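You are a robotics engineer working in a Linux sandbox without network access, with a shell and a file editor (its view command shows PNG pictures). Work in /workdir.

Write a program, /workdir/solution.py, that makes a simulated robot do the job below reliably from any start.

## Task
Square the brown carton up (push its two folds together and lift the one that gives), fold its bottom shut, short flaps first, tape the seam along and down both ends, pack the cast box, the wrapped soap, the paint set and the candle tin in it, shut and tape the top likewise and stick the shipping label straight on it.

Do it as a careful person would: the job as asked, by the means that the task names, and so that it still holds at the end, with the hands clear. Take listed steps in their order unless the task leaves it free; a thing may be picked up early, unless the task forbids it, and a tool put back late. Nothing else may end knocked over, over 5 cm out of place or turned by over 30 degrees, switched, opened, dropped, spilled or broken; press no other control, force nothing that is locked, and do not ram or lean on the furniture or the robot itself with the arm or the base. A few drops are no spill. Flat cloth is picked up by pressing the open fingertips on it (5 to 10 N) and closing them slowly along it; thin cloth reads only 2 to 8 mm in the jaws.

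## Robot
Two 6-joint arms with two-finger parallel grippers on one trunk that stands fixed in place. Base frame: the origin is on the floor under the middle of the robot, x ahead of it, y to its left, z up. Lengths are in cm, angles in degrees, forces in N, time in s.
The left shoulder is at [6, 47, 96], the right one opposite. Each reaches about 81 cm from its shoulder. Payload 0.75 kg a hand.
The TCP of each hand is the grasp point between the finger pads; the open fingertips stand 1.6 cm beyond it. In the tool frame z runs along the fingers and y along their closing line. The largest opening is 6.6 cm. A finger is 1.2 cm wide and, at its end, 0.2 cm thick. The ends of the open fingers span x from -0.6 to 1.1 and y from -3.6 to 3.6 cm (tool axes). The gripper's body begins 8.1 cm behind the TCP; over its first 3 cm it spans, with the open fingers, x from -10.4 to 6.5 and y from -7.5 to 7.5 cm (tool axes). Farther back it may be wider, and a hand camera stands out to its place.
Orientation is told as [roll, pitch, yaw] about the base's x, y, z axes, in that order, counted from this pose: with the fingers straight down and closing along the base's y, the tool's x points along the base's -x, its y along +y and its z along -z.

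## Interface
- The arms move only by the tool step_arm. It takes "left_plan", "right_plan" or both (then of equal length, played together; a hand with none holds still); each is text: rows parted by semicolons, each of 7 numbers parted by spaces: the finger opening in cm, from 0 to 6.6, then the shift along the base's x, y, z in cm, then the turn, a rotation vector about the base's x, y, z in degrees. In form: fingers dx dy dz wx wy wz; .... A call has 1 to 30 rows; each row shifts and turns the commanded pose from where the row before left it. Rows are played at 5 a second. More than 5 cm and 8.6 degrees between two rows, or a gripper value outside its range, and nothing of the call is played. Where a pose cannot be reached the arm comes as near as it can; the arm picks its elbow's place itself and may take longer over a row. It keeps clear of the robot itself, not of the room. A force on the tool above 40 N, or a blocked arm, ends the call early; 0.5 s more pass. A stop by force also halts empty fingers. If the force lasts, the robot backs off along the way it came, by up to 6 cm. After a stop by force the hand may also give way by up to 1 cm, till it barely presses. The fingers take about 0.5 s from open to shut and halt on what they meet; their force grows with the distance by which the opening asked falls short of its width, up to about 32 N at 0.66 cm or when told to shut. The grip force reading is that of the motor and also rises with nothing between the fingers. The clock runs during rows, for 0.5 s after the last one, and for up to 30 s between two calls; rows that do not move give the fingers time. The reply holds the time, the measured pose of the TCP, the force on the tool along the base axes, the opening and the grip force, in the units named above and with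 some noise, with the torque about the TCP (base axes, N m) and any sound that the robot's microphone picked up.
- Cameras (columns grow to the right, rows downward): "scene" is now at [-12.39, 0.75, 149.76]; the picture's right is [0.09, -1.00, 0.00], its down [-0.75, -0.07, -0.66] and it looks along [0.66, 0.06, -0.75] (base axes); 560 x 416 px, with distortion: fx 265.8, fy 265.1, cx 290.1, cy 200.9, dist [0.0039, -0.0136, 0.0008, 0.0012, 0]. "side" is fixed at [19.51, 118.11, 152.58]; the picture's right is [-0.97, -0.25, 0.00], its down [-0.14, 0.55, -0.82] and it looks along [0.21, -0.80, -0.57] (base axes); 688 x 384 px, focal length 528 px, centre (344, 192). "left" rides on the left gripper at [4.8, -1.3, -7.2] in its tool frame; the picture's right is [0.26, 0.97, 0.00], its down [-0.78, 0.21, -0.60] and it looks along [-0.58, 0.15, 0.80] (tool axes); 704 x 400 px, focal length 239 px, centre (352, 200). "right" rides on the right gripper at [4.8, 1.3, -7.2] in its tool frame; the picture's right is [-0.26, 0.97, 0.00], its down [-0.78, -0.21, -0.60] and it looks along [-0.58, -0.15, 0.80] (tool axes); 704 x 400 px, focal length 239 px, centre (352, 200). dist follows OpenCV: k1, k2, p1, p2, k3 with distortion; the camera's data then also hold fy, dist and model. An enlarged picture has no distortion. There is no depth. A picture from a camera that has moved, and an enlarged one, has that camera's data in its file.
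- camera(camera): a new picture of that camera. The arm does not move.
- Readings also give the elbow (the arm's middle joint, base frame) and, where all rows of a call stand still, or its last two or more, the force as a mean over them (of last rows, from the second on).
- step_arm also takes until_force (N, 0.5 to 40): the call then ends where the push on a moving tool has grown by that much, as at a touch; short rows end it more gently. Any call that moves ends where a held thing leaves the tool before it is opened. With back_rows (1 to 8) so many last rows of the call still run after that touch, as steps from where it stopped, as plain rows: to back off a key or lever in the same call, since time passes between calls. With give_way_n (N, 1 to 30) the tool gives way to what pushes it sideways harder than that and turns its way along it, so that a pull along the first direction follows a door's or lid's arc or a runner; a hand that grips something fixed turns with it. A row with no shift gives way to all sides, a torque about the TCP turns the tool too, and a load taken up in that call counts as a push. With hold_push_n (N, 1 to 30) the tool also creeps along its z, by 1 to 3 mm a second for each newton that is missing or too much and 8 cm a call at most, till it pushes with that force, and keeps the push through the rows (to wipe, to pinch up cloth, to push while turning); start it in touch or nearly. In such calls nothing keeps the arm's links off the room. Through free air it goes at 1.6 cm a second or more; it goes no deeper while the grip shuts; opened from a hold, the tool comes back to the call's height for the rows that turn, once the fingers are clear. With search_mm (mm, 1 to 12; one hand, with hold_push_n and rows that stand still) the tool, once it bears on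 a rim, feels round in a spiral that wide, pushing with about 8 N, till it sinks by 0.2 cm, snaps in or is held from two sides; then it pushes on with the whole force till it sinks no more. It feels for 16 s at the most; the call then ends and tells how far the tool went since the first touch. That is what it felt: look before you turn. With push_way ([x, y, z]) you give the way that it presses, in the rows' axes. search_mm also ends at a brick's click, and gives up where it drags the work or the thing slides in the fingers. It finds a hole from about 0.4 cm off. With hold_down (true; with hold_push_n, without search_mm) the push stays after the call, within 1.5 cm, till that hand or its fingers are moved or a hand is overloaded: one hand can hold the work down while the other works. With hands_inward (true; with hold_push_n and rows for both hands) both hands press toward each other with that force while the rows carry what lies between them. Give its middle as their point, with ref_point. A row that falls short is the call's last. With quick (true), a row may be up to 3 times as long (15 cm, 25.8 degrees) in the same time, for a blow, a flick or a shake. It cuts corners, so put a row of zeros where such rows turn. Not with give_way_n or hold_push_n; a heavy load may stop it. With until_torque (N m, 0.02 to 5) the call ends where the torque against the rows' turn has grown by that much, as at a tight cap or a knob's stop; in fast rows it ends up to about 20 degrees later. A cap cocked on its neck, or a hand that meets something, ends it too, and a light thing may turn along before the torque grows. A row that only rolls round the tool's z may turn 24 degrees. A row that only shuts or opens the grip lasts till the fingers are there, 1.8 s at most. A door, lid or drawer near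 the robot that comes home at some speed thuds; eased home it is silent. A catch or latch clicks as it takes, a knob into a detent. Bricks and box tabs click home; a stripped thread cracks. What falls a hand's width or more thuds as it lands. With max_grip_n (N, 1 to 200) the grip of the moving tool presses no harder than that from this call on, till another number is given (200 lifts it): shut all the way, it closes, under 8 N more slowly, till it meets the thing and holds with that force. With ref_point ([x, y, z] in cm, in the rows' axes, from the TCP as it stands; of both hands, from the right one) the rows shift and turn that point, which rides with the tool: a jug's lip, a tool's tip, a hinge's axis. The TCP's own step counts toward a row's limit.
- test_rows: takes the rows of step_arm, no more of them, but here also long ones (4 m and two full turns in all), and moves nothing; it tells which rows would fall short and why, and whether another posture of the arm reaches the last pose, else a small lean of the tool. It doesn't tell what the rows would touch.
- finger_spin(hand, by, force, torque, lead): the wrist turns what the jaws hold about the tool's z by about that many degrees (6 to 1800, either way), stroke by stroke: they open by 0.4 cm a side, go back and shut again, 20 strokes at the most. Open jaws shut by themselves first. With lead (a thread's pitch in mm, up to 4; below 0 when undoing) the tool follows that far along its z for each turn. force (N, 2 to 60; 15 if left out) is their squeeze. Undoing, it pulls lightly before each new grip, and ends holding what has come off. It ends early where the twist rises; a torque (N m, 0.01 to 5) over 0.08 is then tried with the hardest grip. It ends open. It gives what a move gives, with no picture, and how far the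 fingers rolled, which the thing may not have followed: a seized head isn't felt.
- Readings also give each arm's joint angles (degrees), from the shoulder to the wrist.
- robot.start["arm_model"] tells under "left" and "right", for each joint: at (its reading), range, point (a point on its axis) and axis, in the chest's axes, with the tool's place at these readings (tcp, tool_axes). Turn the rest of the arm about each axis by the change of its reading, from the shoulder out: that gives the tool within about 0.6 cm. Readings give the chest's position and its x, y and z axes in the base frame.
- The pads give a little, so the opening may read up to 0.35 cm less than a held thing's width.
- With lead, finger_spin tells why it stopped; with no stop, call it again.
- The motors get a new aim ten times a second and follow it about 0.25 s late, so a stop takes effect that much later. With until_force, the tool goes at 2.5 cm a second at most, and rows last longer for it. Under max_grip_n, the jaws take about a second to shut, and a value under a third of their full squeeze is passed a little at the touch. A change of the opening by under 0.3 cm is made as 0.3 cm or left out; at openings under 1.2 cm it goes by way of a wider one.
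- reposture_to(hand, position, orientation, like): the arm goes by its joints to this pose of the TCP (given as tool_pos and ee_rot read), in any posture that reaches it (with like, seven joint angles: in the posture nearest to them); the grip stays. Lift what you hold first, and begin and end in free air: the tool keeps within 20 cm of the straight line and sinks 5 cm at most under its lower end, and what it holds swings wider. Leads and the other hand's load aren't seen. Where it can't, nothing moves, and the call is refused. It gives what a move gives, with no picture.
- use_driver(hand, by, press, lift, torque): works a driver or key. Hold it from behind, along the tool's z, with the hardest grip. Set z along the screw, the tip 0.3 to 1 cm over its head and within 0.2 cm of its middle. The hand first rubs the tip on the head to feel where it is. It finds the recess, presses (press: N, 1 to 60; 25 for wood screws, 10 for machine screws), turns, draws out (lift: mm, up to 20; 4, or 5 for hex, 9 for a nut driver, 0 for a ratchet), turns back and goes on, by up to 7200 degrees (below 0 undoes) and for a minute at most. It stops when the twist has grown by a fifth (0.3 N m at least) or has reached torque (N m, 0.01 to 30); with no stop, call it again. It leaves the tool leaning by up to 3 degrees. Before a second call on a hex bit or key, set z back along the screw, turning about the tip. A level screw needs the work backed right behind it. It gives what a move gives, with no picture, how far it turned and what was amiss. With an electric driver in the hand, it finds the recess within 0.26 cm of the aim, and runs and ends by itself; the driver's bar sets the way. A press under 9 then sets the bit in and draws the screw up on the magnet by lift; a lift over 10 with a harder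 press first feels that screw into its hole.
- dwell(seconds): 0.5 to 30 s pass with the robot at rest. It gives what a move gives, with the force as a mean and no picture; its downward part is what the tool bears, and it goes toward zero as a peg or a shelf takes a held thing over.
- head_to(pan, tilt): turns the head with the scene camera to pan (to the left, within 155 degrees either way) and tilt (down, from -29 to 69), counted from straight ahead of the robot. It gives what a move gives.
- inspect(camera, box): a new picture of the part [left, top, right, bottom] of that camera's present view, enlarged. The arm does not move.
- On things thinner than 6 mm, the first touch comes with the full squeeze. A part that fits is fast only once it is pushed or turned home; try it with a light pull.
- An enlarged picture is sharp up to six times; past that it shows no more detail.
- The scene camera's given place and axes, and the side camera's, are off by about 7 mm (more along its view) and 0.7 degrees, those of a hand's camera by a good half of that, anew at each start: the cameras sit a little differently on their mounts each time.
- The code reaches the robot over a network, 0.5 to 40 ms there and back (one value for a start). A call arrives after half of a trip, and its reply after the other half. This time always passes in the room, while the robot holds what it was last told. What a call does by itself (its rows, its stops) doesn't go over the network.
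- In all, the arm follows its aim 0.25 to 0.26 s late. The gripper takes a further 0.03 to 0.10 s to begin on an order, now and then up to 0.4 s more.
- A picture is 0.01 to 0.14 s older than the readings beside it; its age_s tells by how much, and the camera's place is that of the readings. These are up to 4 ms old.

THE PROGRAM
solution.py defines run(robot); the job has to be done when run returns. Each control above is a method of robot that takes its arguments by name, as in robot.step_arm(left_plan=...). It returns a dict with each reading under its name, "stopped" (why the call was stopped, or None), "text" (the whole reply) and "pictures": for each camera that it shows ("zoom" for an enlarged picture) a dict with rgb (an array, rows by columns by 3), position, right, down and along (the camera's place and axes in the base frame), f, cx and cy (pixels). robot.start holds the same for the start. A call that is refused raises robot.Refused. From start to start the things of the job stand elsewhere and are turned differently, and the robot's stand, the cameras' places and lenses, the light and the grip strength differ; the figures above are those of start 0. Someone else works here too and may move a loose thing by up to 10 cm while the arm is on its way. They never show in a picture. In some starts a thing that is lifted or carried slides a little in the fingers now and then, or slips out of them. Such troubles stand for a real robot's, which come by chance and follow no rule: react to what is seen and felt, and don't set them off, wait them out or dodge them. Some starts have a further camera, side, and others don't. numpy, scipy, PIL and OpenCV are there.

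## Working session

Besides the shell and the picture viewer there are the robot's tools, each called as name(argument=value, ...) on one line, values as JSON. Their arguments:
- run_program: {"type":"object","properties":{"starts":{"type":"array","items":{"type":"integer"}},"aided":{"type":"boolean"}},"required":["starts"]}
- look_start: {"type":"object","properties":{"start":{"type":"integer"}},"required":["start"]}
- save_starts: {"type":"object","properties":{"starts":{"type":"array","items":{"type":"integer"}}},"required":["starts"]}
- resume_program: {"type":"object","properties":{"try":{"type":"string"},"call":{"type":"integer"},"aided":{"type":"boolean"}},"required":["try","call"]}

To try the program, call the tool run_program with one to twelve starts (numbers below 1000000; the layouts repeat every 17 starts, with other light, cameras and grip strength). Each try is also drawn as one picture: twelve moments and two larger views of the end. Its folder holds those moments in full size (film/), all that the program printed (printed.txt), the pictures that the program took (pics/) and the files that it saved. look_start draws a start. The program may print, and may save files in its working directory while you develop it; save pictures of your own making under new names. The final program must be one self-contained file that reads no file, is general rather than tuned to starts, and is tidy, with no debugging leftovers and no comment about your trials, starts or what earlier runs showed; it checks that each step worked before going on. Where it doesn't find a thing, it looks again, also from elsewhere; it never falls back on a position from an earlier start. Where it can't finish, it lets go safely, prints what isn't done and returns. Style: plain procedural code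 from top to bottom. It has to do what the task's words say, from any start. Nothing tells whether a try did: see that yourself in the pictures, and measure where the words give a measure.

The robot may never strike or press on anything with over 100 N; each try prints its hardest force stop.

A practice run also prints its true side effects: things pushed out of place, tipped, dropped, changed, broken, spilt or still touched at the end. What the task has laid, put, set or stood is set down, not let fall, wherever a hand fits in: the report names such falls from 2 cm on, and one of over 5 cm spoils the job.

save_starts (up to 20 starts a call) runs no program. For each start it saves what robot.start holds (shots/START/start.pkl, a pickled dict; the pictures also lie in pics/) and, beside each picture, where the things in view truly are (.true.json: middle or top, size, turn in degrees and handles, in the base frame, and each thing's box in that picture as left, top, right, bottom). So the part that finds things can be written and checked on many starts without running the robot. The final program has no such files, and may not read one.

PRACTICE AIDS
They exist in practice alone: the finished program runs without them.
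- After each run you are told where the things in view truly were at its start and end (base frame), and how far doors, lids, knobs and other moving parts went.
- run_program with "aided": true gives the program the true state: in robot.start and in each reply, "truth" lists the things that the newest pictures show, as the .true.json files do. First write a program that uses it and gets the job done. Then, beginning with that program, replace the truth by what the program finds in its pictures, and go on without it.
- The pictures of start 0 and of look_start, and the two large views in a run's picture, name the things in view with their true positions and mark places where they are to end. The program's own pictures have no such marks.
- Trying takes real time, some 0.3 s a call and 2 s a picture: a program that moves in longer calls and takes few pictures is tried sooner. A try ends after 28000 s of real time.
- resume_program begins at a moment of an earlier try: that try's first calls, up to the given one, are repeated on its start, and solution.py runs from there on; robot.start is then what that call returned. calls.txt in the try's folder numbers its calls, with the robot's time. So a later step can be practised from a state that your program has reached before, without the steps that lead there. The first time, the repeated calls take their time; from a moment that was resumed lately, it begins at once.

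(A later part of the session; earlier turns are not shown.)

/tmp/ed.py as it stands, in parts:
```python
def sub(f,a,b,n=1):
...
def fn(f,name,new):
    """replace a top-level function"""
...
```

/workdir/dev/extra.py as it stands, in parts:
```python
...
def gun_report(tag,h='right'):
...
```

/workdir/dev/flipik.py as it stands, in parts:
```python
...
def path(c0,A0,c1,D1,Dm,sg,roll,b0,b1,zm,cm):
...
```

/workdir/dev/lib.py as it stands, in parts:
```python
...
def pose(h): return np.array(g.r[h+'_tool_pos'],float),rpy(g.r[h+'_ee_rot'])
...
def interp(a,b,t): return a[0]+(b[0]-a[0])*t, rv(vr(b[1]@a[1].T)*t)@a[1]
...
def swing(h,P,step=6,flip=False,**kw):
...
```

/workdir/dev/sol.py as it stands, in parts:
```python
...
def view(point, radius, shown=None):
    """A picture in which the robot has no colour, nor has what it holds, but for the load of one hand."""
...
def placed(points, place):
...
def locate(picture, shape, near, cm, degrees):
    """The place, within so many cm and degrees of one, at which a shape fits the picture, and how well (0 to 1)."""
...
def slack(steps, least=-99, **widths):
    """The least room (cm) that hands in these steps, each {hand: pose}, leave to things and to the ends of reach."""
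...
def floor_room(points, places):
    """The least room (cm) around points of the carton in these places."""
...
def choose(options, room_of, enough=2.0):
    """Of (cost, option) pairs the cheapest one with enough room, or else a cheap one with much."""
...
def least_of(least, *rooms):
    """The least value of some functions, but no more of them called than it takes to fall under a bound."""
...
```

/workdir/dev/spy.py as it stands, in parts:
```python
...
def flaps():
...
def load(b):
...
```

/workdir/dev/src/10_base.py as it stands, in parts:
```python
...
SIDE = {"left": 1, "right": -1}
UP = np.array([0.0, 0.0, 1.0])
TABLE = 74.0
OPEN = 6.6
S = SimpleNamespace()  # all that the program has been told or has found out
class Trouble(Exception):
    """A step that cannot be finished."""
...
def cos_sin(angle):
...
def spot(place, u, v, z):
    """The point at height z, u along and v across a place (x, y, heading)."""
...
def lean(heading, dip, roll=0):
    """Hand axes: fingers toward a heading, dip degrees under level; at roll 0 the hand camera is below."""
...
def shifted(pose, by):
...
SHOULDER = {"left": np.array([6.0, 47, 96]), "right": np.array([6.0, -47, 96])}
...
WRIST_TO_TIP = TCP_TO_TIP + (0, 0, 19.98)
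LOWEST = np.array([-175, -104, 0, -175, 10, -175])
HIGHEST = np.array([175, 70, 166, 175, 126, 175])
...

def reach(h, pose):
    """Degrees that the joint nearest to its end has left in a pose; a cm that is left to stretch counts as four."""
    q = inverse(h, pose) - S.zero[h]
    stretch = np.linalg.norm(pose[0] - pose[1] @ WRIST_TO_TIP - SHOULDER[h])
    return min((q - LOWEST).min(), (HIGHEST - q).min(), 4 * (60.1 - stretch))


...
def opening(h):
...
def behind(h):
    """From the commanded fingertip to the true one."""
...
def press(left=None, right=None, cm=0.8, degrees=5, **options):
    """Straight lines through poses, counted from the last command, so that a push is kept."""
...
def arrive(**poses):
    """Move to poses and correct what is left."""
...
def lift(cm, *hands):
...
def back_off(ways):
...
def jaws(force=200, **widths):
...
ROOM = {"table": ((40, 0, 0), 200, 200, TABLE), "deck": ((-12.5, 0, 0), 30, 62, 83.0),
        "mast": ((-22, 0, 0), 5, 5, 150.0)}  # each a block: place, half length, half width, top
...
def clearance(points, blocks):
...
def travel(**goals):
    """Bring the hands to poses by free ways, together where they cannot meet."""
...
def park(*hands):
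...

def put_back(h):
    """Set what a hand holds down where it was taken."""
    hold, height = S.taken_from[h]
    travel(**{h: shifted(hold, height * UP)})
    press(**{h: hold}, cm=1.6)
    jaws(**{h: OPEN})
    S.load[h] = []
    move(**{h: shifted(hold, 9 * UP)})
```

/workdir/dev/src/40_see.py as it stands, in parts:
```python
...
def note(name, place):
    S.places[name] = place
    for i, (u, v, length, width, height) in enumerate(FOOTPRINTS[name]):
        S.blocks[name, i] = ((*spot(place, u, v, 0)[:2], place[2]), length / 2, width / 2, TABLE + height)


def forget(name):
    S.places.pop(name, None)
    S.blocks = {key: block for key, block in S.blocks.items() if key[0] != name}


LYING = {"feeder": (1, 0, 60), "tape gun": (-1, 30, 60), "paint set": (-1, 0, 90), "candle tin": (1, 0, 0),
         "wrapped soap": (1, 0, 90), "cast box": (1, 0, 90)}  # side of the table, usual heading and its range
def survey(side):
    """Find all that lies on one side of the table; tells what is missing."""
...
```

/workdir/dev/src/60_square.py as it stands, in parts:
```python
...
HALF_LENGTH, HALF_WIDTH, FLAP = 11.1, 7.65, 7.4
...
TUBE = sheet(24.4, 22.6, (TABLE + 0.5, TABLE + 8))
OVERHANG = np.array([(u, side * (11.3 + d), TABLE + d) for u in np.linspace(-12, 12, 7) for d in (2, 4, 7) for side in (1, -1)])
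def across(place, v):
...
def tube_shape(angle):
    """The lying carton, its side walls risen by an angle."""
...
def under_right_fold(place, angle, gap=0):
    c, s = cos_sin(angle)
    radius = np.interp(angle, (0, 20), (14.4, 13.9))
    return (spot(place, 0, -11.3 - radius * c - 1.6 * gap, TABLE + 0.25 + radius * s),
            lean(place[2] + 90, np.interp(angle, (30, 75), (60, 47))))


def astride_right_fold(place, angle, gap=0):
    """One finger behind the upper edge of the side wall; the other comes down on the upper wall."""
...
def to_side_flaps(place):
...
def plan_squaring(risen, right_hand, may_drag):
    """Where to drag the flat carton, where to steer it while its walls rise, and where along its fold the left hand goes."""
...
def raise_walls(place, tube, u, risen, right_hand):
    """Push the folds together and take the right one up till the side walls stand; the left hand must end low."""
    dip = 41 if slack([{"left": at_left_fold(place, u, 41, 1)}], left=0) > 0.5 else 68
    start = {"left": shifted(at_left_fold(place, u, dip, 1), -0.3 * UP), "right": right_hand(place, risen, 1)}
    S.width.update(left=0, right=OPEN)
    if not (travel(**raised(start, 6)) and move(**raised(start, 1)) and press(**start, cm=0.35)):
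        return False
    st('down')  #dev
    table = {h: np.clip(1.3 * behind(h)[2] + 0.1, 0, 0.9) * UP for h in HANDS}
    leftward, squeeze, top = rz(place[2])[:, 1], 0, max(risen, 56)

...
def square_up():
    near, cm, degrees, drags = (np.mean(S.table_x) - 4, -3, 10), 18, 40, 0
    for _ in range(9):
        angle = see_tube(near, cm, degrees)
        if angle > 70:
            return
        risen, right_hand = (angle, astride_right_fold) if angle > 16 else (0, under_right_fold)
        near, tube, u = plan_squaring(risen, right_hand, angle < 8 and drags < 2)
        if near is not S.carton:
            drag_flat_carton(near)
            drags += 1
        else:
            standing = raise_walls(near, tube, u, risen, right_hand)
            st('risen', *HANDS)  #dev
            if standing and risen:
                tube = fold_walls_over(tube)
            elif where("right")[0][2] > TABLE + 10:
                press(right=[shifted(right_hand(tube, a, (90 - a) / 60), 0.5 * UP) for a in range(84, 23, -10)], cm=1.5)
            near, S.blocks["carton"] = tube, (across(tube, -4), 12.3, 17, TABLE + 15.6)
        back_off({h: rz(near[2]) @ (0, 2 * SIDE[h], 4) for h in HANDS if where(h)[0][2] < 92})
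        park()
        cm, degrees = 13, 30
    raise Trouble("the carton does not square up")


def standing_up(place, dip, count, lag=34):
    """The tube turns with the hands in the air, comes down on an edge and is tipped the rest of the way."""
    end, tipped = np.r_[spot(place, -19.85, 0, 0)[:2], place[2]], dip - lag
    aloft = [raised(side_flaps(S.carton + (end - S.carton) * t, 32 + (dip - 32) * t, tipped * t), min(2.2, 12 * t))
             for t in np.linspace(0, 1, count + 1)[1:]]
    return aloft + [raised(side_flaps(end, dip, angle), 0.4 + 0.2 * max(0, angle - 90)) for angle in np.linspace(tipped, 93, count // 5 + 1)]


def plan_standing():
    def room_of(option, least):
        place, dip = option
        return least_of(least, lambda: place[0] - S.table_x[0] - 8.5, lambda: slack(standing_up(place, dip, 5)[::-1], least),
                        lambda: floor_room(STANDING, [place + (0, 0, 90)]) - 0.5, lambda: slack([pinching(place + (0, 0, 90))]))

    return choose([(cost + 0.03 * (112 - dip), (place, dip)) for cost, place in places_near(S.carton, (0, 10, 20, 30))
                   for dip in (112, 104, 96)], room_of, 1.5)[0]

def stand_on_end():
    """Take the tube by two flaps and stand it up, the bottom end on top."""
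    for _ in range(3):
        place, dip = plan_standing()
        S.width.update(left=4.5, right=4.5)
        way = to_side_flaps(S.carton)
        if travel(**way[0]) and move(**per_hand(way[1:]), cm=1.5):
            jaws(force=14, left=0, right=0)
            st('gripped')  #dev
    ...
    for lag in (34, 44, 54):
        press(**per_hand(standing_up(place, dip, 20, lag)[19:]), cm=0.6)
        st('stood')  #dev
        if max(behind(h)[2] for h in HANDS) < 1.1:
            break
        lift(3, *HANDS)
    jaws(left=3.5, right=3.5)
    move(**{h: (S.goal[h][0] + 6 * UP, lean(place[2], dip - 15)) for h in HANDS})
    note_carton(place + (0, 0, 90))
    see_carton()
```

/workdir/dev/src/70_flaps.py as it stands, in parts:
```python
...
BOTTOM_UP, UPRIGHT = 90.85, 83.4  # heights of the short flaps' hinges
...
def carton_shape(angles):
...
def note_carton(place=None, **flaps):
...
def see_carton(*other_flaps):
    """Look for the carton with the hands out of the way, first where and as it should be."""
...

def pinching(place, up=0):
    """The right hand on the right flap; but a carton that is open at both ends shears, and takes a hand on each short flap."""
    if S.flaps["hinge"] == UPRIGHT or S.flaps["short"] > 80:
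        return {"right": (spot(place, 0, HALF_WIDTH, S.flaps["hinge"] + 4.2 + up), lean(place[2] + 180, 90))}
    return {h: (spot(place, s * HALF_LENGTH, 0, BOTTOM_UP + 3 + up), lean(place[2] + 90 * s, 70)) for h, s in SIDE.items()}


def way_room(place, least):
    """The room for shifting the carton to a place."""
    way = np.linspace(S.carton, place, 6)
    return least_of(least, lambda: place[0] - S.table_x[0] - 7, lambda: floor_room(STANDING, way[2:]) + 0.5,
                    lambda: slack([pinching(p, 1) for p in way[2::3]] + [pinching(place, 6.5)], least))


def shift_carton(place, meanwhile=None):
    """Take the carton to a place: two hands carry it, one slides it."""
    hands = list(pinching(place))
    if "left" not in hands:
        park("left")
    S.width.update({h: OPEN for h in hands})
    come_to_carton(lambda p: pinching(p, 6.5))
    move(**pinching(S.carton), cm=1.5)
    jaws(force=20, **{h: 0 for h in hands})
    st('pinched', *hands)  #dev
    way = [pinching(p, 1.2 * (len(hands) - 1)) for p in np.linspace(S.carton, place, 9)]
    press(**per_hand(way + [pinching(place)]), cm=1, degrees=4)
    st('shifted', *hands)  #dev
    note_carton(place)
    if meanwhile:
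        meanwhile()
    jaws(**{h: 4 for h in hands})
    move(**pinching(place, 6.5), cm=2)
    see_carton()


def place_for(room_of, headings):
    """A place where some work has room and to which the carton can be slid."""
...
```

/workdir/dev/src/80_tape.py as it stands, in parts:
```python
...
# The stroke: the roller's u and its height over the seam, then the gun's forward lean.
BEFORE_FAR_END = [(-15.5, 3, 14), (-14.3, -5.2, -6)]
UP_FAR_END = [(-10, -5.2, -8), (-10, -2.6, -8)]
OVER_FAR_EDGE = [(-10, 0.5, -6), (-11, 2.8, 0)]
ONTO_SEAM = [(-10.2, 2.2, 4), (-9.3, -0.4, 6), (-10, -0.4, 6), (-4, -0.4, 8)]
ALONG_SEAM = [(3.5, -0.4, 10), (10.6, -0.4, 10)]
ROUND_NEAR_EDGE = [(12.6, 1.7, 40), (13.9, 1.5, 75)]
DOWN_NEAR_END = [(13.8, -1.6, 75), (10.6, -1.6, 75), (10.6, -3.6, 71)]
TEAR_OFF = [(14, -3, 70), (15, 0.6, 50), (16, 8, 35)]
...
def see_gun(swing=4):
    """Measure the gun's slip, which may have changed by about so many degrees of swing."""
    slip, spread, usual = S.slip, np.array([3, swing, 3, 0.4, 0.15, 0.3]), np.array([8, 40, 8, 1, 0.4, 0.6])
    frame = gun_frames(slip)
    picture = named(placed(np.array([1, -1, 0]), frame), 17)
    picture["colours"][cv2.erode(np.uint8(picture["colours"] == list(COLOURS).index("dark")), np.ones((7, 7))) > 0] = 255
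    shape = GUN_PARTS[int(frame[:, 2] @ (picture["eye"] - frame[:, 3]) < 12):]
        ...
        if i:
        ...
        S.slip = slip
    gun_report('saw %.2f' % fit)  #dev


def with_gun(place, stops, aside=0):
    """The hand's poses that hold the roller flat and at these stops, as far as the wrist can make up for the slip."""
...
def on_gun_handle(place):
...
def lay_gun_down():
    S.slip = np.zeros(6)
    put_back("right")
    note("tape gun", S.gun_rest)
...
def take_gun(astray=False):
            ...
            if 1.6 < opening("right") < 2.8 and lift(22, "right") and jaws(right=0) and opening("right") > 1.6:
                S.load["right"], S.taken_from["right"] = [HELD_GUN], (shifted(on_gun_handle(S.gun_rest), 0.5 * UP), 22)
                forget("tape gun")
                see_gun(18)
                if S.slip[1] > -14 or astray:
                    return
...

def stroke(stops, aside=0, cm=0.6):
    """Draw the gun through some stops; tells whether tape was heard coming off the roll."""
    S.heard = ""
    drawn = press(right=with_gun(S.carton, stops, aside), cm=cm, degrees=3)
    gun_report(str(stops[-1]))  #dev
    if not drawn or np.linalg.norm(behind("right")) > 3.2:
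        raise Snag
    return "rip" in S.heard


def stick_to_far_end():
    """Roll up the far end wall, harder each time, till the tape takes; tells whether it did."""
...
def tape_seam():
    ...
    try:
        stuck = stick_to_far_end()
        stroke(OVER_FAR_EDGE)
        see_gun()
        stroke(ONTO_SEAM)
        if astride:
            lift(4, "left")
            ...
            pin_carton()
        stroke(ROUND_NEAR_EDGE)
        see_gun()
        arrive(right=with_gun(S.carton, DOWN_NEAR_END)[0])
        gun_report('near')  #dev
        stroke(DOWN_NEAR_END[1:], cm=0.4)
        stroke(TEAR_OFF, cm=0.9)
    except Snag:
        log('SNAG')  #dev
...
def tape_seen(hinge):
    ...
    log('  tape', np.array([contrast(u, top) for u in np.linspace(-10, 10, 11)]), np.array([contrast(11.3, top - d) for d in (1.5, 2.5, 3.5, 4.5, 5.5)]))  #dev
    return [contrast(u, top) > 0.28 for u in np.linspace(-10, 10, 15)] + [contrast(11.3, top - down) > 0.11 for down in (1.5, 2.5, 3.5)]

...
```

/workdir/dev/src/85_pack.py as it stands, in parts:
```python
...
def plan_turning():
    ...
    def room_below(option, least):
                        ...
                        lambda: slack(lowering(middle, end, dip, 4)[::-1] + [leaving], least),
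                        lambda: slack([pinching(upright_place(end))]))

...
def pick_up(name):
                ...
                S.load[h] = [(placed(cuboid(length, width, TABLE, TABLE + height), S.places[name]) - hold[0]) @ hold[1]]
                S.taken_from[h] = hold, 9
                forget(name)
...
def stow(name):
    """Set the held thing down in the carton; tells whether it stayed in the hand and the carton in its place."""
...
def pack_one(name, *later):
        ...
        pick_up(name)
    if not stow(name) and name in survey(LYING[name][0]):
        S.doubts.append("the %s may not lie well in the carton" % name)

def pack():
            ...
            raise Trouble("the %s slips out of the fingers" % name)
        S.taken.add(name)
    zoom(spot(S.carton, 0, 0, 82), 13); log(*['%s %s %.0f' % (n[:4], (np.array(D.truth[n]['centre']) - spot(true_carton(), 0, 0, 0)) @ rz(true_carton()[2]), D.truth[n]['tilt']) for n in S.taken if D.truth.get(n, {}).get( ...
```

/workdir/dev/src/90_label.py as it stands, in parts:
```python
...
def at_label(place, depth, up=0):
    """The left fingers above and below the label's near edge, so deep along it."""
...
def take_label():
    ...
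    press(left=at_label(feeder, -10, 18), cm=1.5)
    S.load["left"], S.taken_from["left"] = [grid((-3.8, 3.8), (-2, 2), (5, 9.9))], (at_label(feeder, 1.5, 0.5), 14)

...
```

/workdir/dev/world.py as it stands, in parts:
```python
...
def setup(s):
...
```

```bash
cd /workdir/dev && cp -r src src_084 && python3 - <<'E'
from ed import *
# ---- tape
sub('80_tape.py','''BEFORE_FAR_END = [(-15.5, 3, 14), (-14.3, -5.2, -6)]
UP_FAR_END = [(-10, -5.2, -8), (-10, -2.6, -8)]
OVER_FAR_EDGE = [(-10, 0.5, -6), (-11, 2.8, 0)]
ONTO_SEAM = [(-10.2, 2.2, 4), (-9.3, -0.4, 6), (-10, -0.4, 6), (-4, -0.4, 8)]''','''BEFORE_FAR_END = [(-15.5, 3, 14), (-14.3, -5.2, 2)]
UP_FAR_END = [(-9.5, -5.2, 1), (-9.5, -2.4, 3), (-9.5, 0.5, 6)]
OVER_FAR_EDGE = [(-11, 3.2, 8)]
ONTO_SEAM = [(-9.6, 2.4, 8), (-9.3, -0.4, 8), (-10, -0.4, 8), (-4, -0.4, 8)]''')
sub('80_tape.py','''    gun_report('saw %.2f' % fit)  #dev
''','''    gun_report('saw %.2f' % fit)  #dev
    return fit > 0.45
''')
sub('80_tape.py','''"""Measure the gun's slip, which may have changed by about so many degrees of swing."""''','''"""Measure the gun's slip, which may have changed by about so many degrees of swing; tells whether it was seen."""''')
sub('80_tape.py','''(shifted(on_gun_handle(S.gun_rest), 0.5 * UP), 22)''','''(shifted(on_gun_handle(S.gun_rest), 0.5 * UP), 22, 1)''')
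sub('80_tape.py','''                see_gun(18)
                if S.slip[1] > -14 or astray:''','''                if (see_gun(18) and S.slip[1] > -14) or astray:''')
fn('80_tape.py','stroke','''
def stroke(stops, aside=0, cm=0.6):
    """Draw the gun through some stops; tells what was heard: a rip as tape comes off the roll, a snap as it tears."""
    S.heard = ""
    drawn = press(right=with_gun(S.carton, stops, aside), cm=cm, degrees=3)
    gun_report(str(stops[-1]))  #dev
    if not drawn or np.linalg.norm(behind("right")) > 3.2:
        raise Snag
    return S.heard
''')
fn('80_tape.py','stick_to_far_end','''
def start_strip():
    """Tape up the far end and onto the seam, harder each time till it takes there in one piece; tells whether it did."""
    for harder, aside in ((0, 0), (0.7, 0), (1, -0.9), (1, 0.9), (1.5, 0)):
        if harder:
            lift(8, "right")
        travel(right=with_gun(S.carton, BEFORE_FAR_END)[0])
        see_gun()
        arrive(right=with_gun(S.carton, BEFORE_FAR_END, aside)[1])
        gun_report('pre')  #dev
        up = [(u + harder, height, forward_lean + 3 * harder) for u, height, forward_lean in UP_FAR_END]
        took = "rip" in stroke(up[:2], aside, cm=0.45)
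        stroke(up[2:], aside, cm=0.45)
        stroke(OVER_FAR_EDGE)
        see_gun()
        arrive(right=with_gun(S.carton, ONTO_SEAM)[0])
        if "snap" not in S.heard + stroke(ONTO_SEAM[1:]) and took:
            return True
    return False


def end_strip():
    """Tape round the near edge and down that end, a little to the side where it does not take, and tear the tape off."""
    stroke(ROUND_NEAR_EDGE)
    for aside in (-0.4, -1.2, 0.5):
        see_gun()
        arrive(right=with_gun(S.carton, DOWN_NEAR_END, aside)[0])
        gun_report('near')  #dev
        if "rip" in stroke(DOWN_NEAR_END[1:], aside, cm=0.4):
            break
        stroke([TEAR_OFF[0], ROUND_NEAR_EDGE[-1]], cm=0.9)
    stroke(TEAR_OFF, cm=0.9)
''')
sub('80_tape.py','''        stuck = stick_to_far_end()
        stroke(OVER_FAR_EDGE)
        see_gun()
        stroke(ONTO_SEAM)
''','''        stuck = start_strip()
''')
sub('80_tape.py','''        stroke(ROUND_NEAR_EDGE)
        see_gun()
        arrive(right=with_gun(S.carton, DOWN_NEAR_END)[0])
        gun_report('near')  #dev
        stroke(DOWN_NEAR_END[1:], cm=0.4)
        stroke(TEAR_OFF, cm=0.9)
    except''','''        end_strip()
    except''')
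sub('80_tape.py','top - down) > 0.11','top - down) > 0.045')
fn('10_base.py','put_back','''
def put_back(h):
    """Set what a hand holds down where it was taken."""
    hold, height, least_opening = S.taken_from[h]
    for _ in range(3):
        if travel(**{h: shifted(hold, height * UP)}):
            break
    if opening(h) > least_opening:
        press(**{h: hold}, cm=1.6)
    jaws(**{h: OPEN})
    S.load[h] = []
    back_off({h: 9 * UP})
''')
sub('85_pack.py','S.taken_from[h] = hold, 9','S.taken_from[h] = hold, 9, width - 0.7')
sub('90_label.py','(at_label(feeder, 1.5, 0.5), 14)','(at_label(feeder, 1.5, 0.5), 14, -1)')
# ---- carry
fn('70_flaps.py','pinching','''
def pinching(place, up=0):
    """The right hand on the right flap; but a carton that is open at both ends shears, and takes a hand on each short flap."""
    if S.flaps["hinge"] == UPRIGHT or S.flaps["short"] > 80:
        return {"right": (spot(place, 0, HALF_WIDTH, S.flaps["hinge"] + 4.2 + up), lean(place[2] + 180, 90))}
    hands = {}
    for h, s in SIDE.items():
        for dip in range(70, 111, 8):
            hands[h] = spot(place, s * HALF_LENGTH, 0, BOTTOM_UP + 3 + up), lean(place[2] + 90 * s, dip)
            if stretch(h, hands[h]) < 58.5:
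                break
    return hands
''')
sub('10_base.py','''def reach(h, pose):''','''def stretch(h, pose):
    return np.linalg.norm(pose[0] - pose[1] @ WRIST_TO_TIP - SHOULDER[h])


def reach(h, pose):''')
sub('10_base.py','''    stretch = np.linalg.norm(pose[0] - pose[1] @ WRIST_TO_TIP - SHOULDER[h])
    return min((q - LOWEST).min(), (HIGHEST - q).min(), 4 * (60.1 - stretch))''','''    return min((q - LOWEST).min(), (HIGHEST - q).min(), 4 * (60.1 - stretch(h, pose)))''')
sub('70_flaps.py','''    jaws(force=20, **{h: 0 for h in hands})
''','''    for h in hands:
        jaws(force=12 if h == "left" else 22, **{h: 0})  # the left pads give where the hands' dips change unlike
''')
# ---- squaring
sub('60_square.py','''TABLE + 0.25 + radius * s),
            lean(place[2] + 90, np.interp(angle, (30, 75), (60, 47))))''','''TABLE + 0.17 + radius * s),
            lean(place[2] + 90, np.interp(angle, (0, 30, 75), (70, 60, 47))))''')
sub('60_square.py','dip = 41 if slack(','dip = 41 if risen and slack(')
sub('60_square.py','''    for _ in range(9):
        angle''','''    for _ in range(14):
        angle''')
sub('60_square.py','(end - S.carton) * t, 32','(end - S.carton) * t**3, 32')
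sub('60_square.py','''        place, dip = option
        return least_of(least, lambda: place[0] - S.table_x[0] - 8.5, lambda: slack(standing_up(place, dip, 5)[::-1], least),''','''        place, dip = option
        c, s = cos_sin(dip - 43)
        wall = np.array([(-HALF_WIDTH - d * c, v, TABLE + d * s) for d in range(8, 17) for v in (-11.2, 11.2)])
        return least_of(least, lambda: place[0] - S.table_x[0] - 8.5, lambda: clearance(placed(wall, place), [ROOM["deck"]]) + 0.5,
                        lambda: slack(standing_up(place, dip, 5)[::-1], least),''')
sub('60_square.py','def stand_on_end():','def tip_up():')
sub('60_square.py','''    note_carton(place + (0, 0, 90))
    see_carton()
''','''    note_carton(place + (0, 0, 90))
    park()


def stand_on_end():
    for _ in range(3):
        tip_up()
        picture, lying = view(spot(S.carton, 0, 0, TABLE + 10), 26), S.carton - (0, 0, 90)
        fit = locate(picture, carton_shape(S.flaps), S.carton, 8, 15)[1]
        if fit > 0.88 or fit > locate(picture, tube_shape(90), lying, 14, 15)[1]:
            see_carton()
            return
        S.standing = False
        square_up()
    raise Trouble("the carton does not stand up")
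''')
E
cd .. && ./build && python3 dev/lint.py; cat > /tmp/p1.py <<'E'
import sys; sys.path.insert(0,'/workdir/dev')
from world import *
for s in map(int,sys.argv[1:]):
    setup(s); t0=time.time(); S.flaps=dict(hinge=BOTTOM_UP,short=0,left=0,right=0)
    flat,tube,u=plan_squaring(0,under_right_fold,True); r0=ROOMS[-1]
    def room_of(place, least):
        return least_of(least, lambda: floor_room(OVERHANG, [place]) + 1, lambda: floor_room(TUBE, [place]) + 0.5,
                        lambda: slack([{"right": astride_right_fold(place, 136)}] + to_side_flaps(place), least) - 0.5)
    tube = sol.choose([(0.03 * abs(tube[1] + v + 4), across(tube, v)) for v in range(0, 13, 2)], room_of, 1.2)[0]
    S.carton=tube; place,dip=plan_standing(); r1=ROOMS[-1]
    end=np.r_[spot(place,-19.85,0,0)[:2],place[2]]; gaps=[]
    for t in np.linspace(0,1,21):
        p=tube+(end-tube)*t**3; c,s_=cos_sin(max(0,(dip-34)*t-9)); up=min(2.2,12*t)*(t>0.15)
        gaps.append(clearance(placed(np.array([(12.2-d*c,v,TABLE+up+d*s_) for d in np.linspace(5,24.4,30) for v in(-11.2,11.2)]),p),[ROOM['deck']]))
    note_carton(np.r_[spot(place,4 if s==0 else 1.5,0,0)[:2],place[2]+90]); cl=place_for(closing_room,range(145,176,5))
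    print(s,'sq',flat,tube,'%.1f'%r0,'stand',place,dip,'%.1f deck %.1f'%(r1,min(gaps)),'close',cl,'%.1f way %.1f'%(ROOMS[-1],way_room(cl,-9)),'t%.0f'%(time.time()-t0),flush=True)
E
python3 /tmp/p1.py 0 1 2 3 4 5 6 7 8 & python3 /tmp/p1.py 9 10 11 12 13 14 15 16 > /tmp/o2; wait; cat /tmp/o2
```

```text
undefined set() unused set()
0 sq [42.9 10.  12. ] [45.4 -1.7 12. ] 1.2 stand [41.  0.  0.] 96 0.2 deck 6.3 close [ 41.  -9. 160.] -0.3 way 1.7 t9
1 sq [ 32.7 -12.4  29. ] [33.5 -7.1  5. ] 1.2 stand [33. -6. 10.] 112 1.2 deck 2.6 close [ 37.5  -7.5 155. ] 2.0 way 2.9 t2
2 sq [ 36.   -1.5 -12. ] [ 35.4  -4.4 -12. ] 1.0 stand [31.5 -1.5  0. ] 112 1.5 deck 2.9 close [ 34.5  -4.5 160. ] 2.0 way 2.5 t5
3 sq [ 34.5 -13.5  26. ] [ 38.1 -17.6   5. ] 1.1 stand [31.5 -7.5  0. ] 96 0.0 deck 0.9 close [ 34.5  -9.  160. ] 2.0 way 2.3 t13
4 sq [31.5  7.5  0. ] [31.5 -1.5  0. ] 1.1 stand [31.5 -1.5  0. ] 112 1.5 deck 1.8 close [ 34.5  -4.5 160. ] 2.0 way 2.5 t7
5 sq [35.5 -2.5  0. ] [35.5 -3.5  0. ] 1.2 stand [33.  -4.5 10. ] 112 1.5 deck 2.6 close [ 34.5  -4.5 160. ] 2.0 way 2.8 t0
6 sq [35.5 -2.5  0. ] [35.5 -3.5  0. ] 1.1 stand [33.  -4.5 10. ] 112 1.5 deck 2.6 close [ 34.5  -6.  160. ] 2.0 way 2.7 t0
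7 sq [33.  0. -4.] [32.7 -4.  -4. ] 1.2 stand [33.  -4.5 10. ] 112 1.5 deck 2.2 close [ 34.5  -4.5 160. ] 2.0 way 2.8 t1
8 sq [36.1 -4.5 -7. ] [36.2 -3.5 -7. ] 1.2 stand [33. -3. 10.] 112 1.5 deck 2.6 close [ 34.5  -4.5 160. ] 2.0 way 2.8 t0
9 sq [32.2 -0.5 12. ] [32.8 -3.4  5. ] 1.2 stand [33.  -4.5 10. ] 112 1.5 deck 2.2 close [ 34.5  -4.5 160. ] 2.0 way 2.8 t0
10 sq [ 29.  -16.5  22. ] [ 31.7 -16.9   5. ] 0.7 stand [ 33.  -10.5  10. ] 96 -0.1 deck 0.7 close [ 31.5 -12.  170. ] 0.6 way 0.6 t18
11 sq [36.7  6.3  4. ] [36.7  6.3  4. ] 1.2 stand [31.5  1.5  0. ] 112 1.5 deck 2.9 close [ 34.5  -4.5 160. ] 2.0 way 2.5 t2
12 sq [35.4 -4.7 20. ] [36.4 -7.5 20. ] 1.2 stand [33.  -7.5 20. ] 112 1.5 deck 1.6 close [ 34.5  -7.5 160. ] 2.0 way 2.8 t1
13 sq [35.5 -2.5  0. ] [35.5 -4.5  0. ] 1.2 stand [33.  -4.5 10. ] 112 1.5 deck 2.6 close [ 34.5  -4.5 160. ] 2.0 way 2.8 t0
14 sq [31.1  1.4  1. ] [31.2 -4.6  1. ] 0.9 stand [31.5 -4.5 10. ] 112 1.5 deck 1.3 close [ 34.5  -4.5 160. ] 2.0 way 2.3 t0
15 sq [ 35.5 -12.5   0. ] [ 35.5 -11.5   0. ] 1.2 stand [31.5 -9.  10. ] 104 0.1 deck 0.5 close [ 36.  -10.5 170. ] 2.0 way 2.0 t7
16 sq [35.8  2.5 26. ] [38.9 -3.8 26. ] 1.2 stand [33.  -7.5 20. ] 112 1.5 deck 1.6 close [ 34.5  -7.5 160. ] 2.0 way 2.8 t1
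```

```bash
cd /workdir/dev && python3 - <<'E'
from ed import *
sub('40_see.py','''    S.places[name] = place
''','''    S.places[name] = place
    S.taken.discard(name)
''')
sub('40_see.py','''    S.places.pop(name, None)
''','''    del S.places[name]
    S.taken.add(name)
''')
sub('85_pack.py','''    if not stow(name) and name in survey(LYING[name][0]):
        S.doubts.append("the %s may not lie well in the carton" % name)''','''    if not stow(name):
        S.taken.discard(name)
        if name in survey(LYING[name][0]):
            S.taken.add(name)
            S.doubts.append("the %s may not lie well in the carton" % name)''')
sub('85_pack.py','''% name)
        S.taken.add(name)
    zoom''','''% name)
    zoom''')
E
cd .. && ./build && python3 dev/lint.py; cat dev/src/20_camera.py; grep -n "def begin" -A22 dev/src/30_cal.py; (python3 /tmp/g2.py 0 > /tmp/o1 &  python3 /tmp/g2.py 1 > /tmp/o2; wait; grep -v "start206" /tmp/o1 /tmp/o2 | cut -c9-150 | tail -30)
```

```text
undefined set() unused set()
# ---------------------------------------------------------------- the head camera
def corrected(picture, error=None):
    """The picture with its camera's place and axes as they truly are."""
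    error = S.camera_error if error is None else error
    axes = turn(error[3:]) @ np.column_stack([picture["right"], picture["down"], picture["along"]])
    return dict(picture, eye=picture["position"] + error[:3], axes=axes)


def project(picture, points):
    local = (np.atleast_2d(points) - picture["eye"]) @ picture["axes"]
    return local[:, :2] / local[:, 2:] * picture["f"] + (picture["cx"], picture["cy"])


def on_level(picture, pixels, z):
    flat = (np.atleast_2d(pixels) - (picture["cx"], picture["cy"])) / picture["f"]
    rays = np.column_stack([flat, np.ones(len(flat))]) @ picture["axes"].T
    return picture["eye"] + rays * ((z - picture["eye"][2]) / rays[:, 2:])


def zoom(point, radius):
    """An enlarged picture that shows radius cm above and below a point."""
    view = corrected(S.view)
    rows, columns = S.view_size
    u, v = project(view, point)[0]
    high = min(view["f"] * radius / ((point - view["eye"]) @ view["axes"][:, 2]), rows / 2 - 1)
    wide = high * columns / rows
    u, v = np.clip(u, wide, columns - wide), np.clip(v, high, rows - high)
    box = [int(u - wide), int(v - high), int(u + wide), int(v + high)]
    return corrected(ask("inspect", camera="scene", box=box)["pictures"]["zoom"])


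def aim_head(pan, tilt):
    ask("head_to", pan=pan, tilt=tilt)
    picture = ask("camera", camera="scene")["pictures"]["scene"]
    S.view_size = picture["rgb"].shape[:2]
    S.view = {name: value for name, value in picture.items() if name != "rgb"}


def begin(robot):
    S.robot, S.heard, S.places, S.taken, S.busy = robot, "", {}, set(), set()
    S.flaps = dict(hinge=BOTTOM_UP, short=0, left=0, right=0)
    S.reply = {name: value for name, value in robot.start.items() if name != "pictures"}
    S.zero, S.lag = ({h: np.zeros(6) for h in HANDS} for _ in range(2))
    S.goal, S.aim, S.taken_from, S.doubts, S.standing = {}, {}, {}, [], False
    S.slip, S.gun_rest = np.zeros(6), np.zeros(3)
    S.width, S.load = {h: OPEN for h in HANDS}, {h: [] for h in HANDS}
    S.camera_error, S.table_tone = np.zeros(6), np.array([-0.08, -0.18, 5.25])
    S.blocks = dict(ROOM, unknown=((40, 0, 0), 200, 200, TABLE + 8), behind=((83, 0, 0), 20, 100, 125.0))
    for h in HANDS:
        anchor(h)
    aim_head(0, 42)


t206/my/200 [-6.2  2.4 -6.2] [ 1.4 -1.3 -7.8] 0.42 [0. 0. 0. 0. 0. 0.]
t206/my/212 [-6.   2.9 -6.8] [ 1.2 -1.4 -8.3] 0.40 [0. 0. 0. 0. 0. 0.]
t206/my/222 [-3.2  1.9 -7.7] [-2.3 -1.6 -7.9] 0.25 [0. 0. 0. 0. 0. 0.]
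t206/my/228 [ -3.7   1.1 -10. ] [-7.6 -0.1 -5.9] 0.49 [14.   0.4  0.4 -0.3 -0.   0.2]
t207/my/134 [ 0.  -0.4  0. ] [-0.2 -0.2  0. ] 0.58 [ 0.2 -0.1  1.3  1.  -0.1 -0.1]
t207/my/186 [ 0.1 -0.4  0.1] [-0.1 -0.2  0.1] 0.58 [-0.4 -0.9  1.4  0.9  0.  -0.1]
t207/my/246 [-0.1 -0.2  0. ] [-0.2 -0.2  0. ] 0.58 [ 0.5 -1.1  1.   0.7 -0.  -0.1]
t209/my/112 [1.  0.4 0.1] [0.6 0.2 0. ] 0.59 [-6.5 -6.2  1.4  0.5  0.   0.7]
t218/my/113 [1.  0.2 0.3] [ 0.7 -0.   0.2] 0.57 [-6.  -3.7  1.3  0.4  0.1  0.4]
t220/my/279 [-1.2 -0.1 -0.3] [-0.9 -0.1 -0.3] 0.68 [-2.  -2.5  2.5  0.7 -0.   0.2]
t220/my/297 [-1.1 -0.1 -0.3] [-0.8 -0.2 -0.3] 0.66 [ -9.9 -11.8   1.4   0.7   0.    0.3]
43 mean [-0.65, -0.09, -0.72, -0.27, -0.21, -0.79, 0.67] sd [1.83, 1.74, 2.37, 1.34, 0.8, 2.42, 0.12] t 0.8
t206/my/131 [ 0.4 -0.2 -0.2] [ 0.2  0.2 -0.3] 0.55 [-8.5 -4.7  4.5  0.7  0.   0.4]
t206/my/182 [ 6.5 -1.9 -8.3] [-3.7 -0.8 -6.5] 0.39 [0. 0. 0. 0. 0. 0.]
t206/my/193 [-7.   1.1 -6. ] [ 1.6 -1.6 -7.5] 0.38 [0. 0. 0. 0. 0. 0.]
t206/my/206 [-6.2  2.5 -6.5] [ 1.4 -1.3 -8. ] 0.39 [0. 0. 0. 0. 0. 0.]
t206/my/219 [-4.3 -3.  -7.5] [ 2.   0.5 -8.3] 0.48 [-1.4 22.1 -1.  -0.4 -0.   0.3]
t206/my/224 [-5.9 -1.6 -6.9] [-4.5 -0.3 -6.9] 0.30 [0. 0. 0. 0. 0. 0.]
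t207/my/139 [0.  0.1 0.1] [-0.2 -0.1  0.1] 0.48 [ 1.6  0.3  2.1  1.1 -0.1 -0.3]
t207/my/146 [-0.8 -0.6 -0.6] [-0.6 -0.2 -0.6] 0.79 [-1.5 -3.2 -0.5  0.6 -0.1 -0.3]
t207/my/203 [ 0.  -0.1  0. ] [-0.2 -0.2 -0. ] 0.48 [-0.9  1.8  2.3  1.5 -0.1 -0. ]
t207/my/208 [-1.  -0.4 -0.8] [-0.7 -0.5 -0.8] 0.77 [-0.4 -2.1  0.5  0.7 -0.1  0.1]
t207/my/256 [-0.8 -0.5 -0.4] [-0.4 -0.3 -0.4] 0.79 [-0.1 -4.1 -0.6  0.5  0.  -0.1]
t213/my/113 [0.2 0.2 0.2] [-0.1 -0.   0.1] 0.58 [-8.6 -2.9  2.7  0.4  0.   0.2]
t218/my/118 [ 1.3 -0.3  0.3] [ 0.9 -0.1  0.1] 0.48 [-8.8 -4.5  4.7  0.5  0.1  0.4]
t220/my/140 [-1.2  0.1  0.1] [-1.  -0.1 -0.1] 0.76 [-5.8 -3.2  1.5  0.3 -0.   0.1]
t220/my/227 [-0.8  0.   0.2] [-0.8 -0.1  0.2] 0.66 [ -0.8 -12.6  -1.5   0.8  -0.    0.1]
t220/my/273 [-1.2 -0.2 -0.2] [-0.9 -0.2 -0.1] 0.73 [-2.  -2.3  2.   0.6  0.   0.3]
t220/my/295 [-1.2 -0.3 -0.4] [-0.9 -0.3 -0.3] 0.68 [-2.7 -2.6  5.   0.8 -0.1  0.3]
43 mean [-0.55, -0.18, -0.77, -0.28, -0.16, -0.85, 0.66] sd [2.06, 0.74, 2.31, 1.08, 0.35, 2.42, 0.14] t 0.8
```

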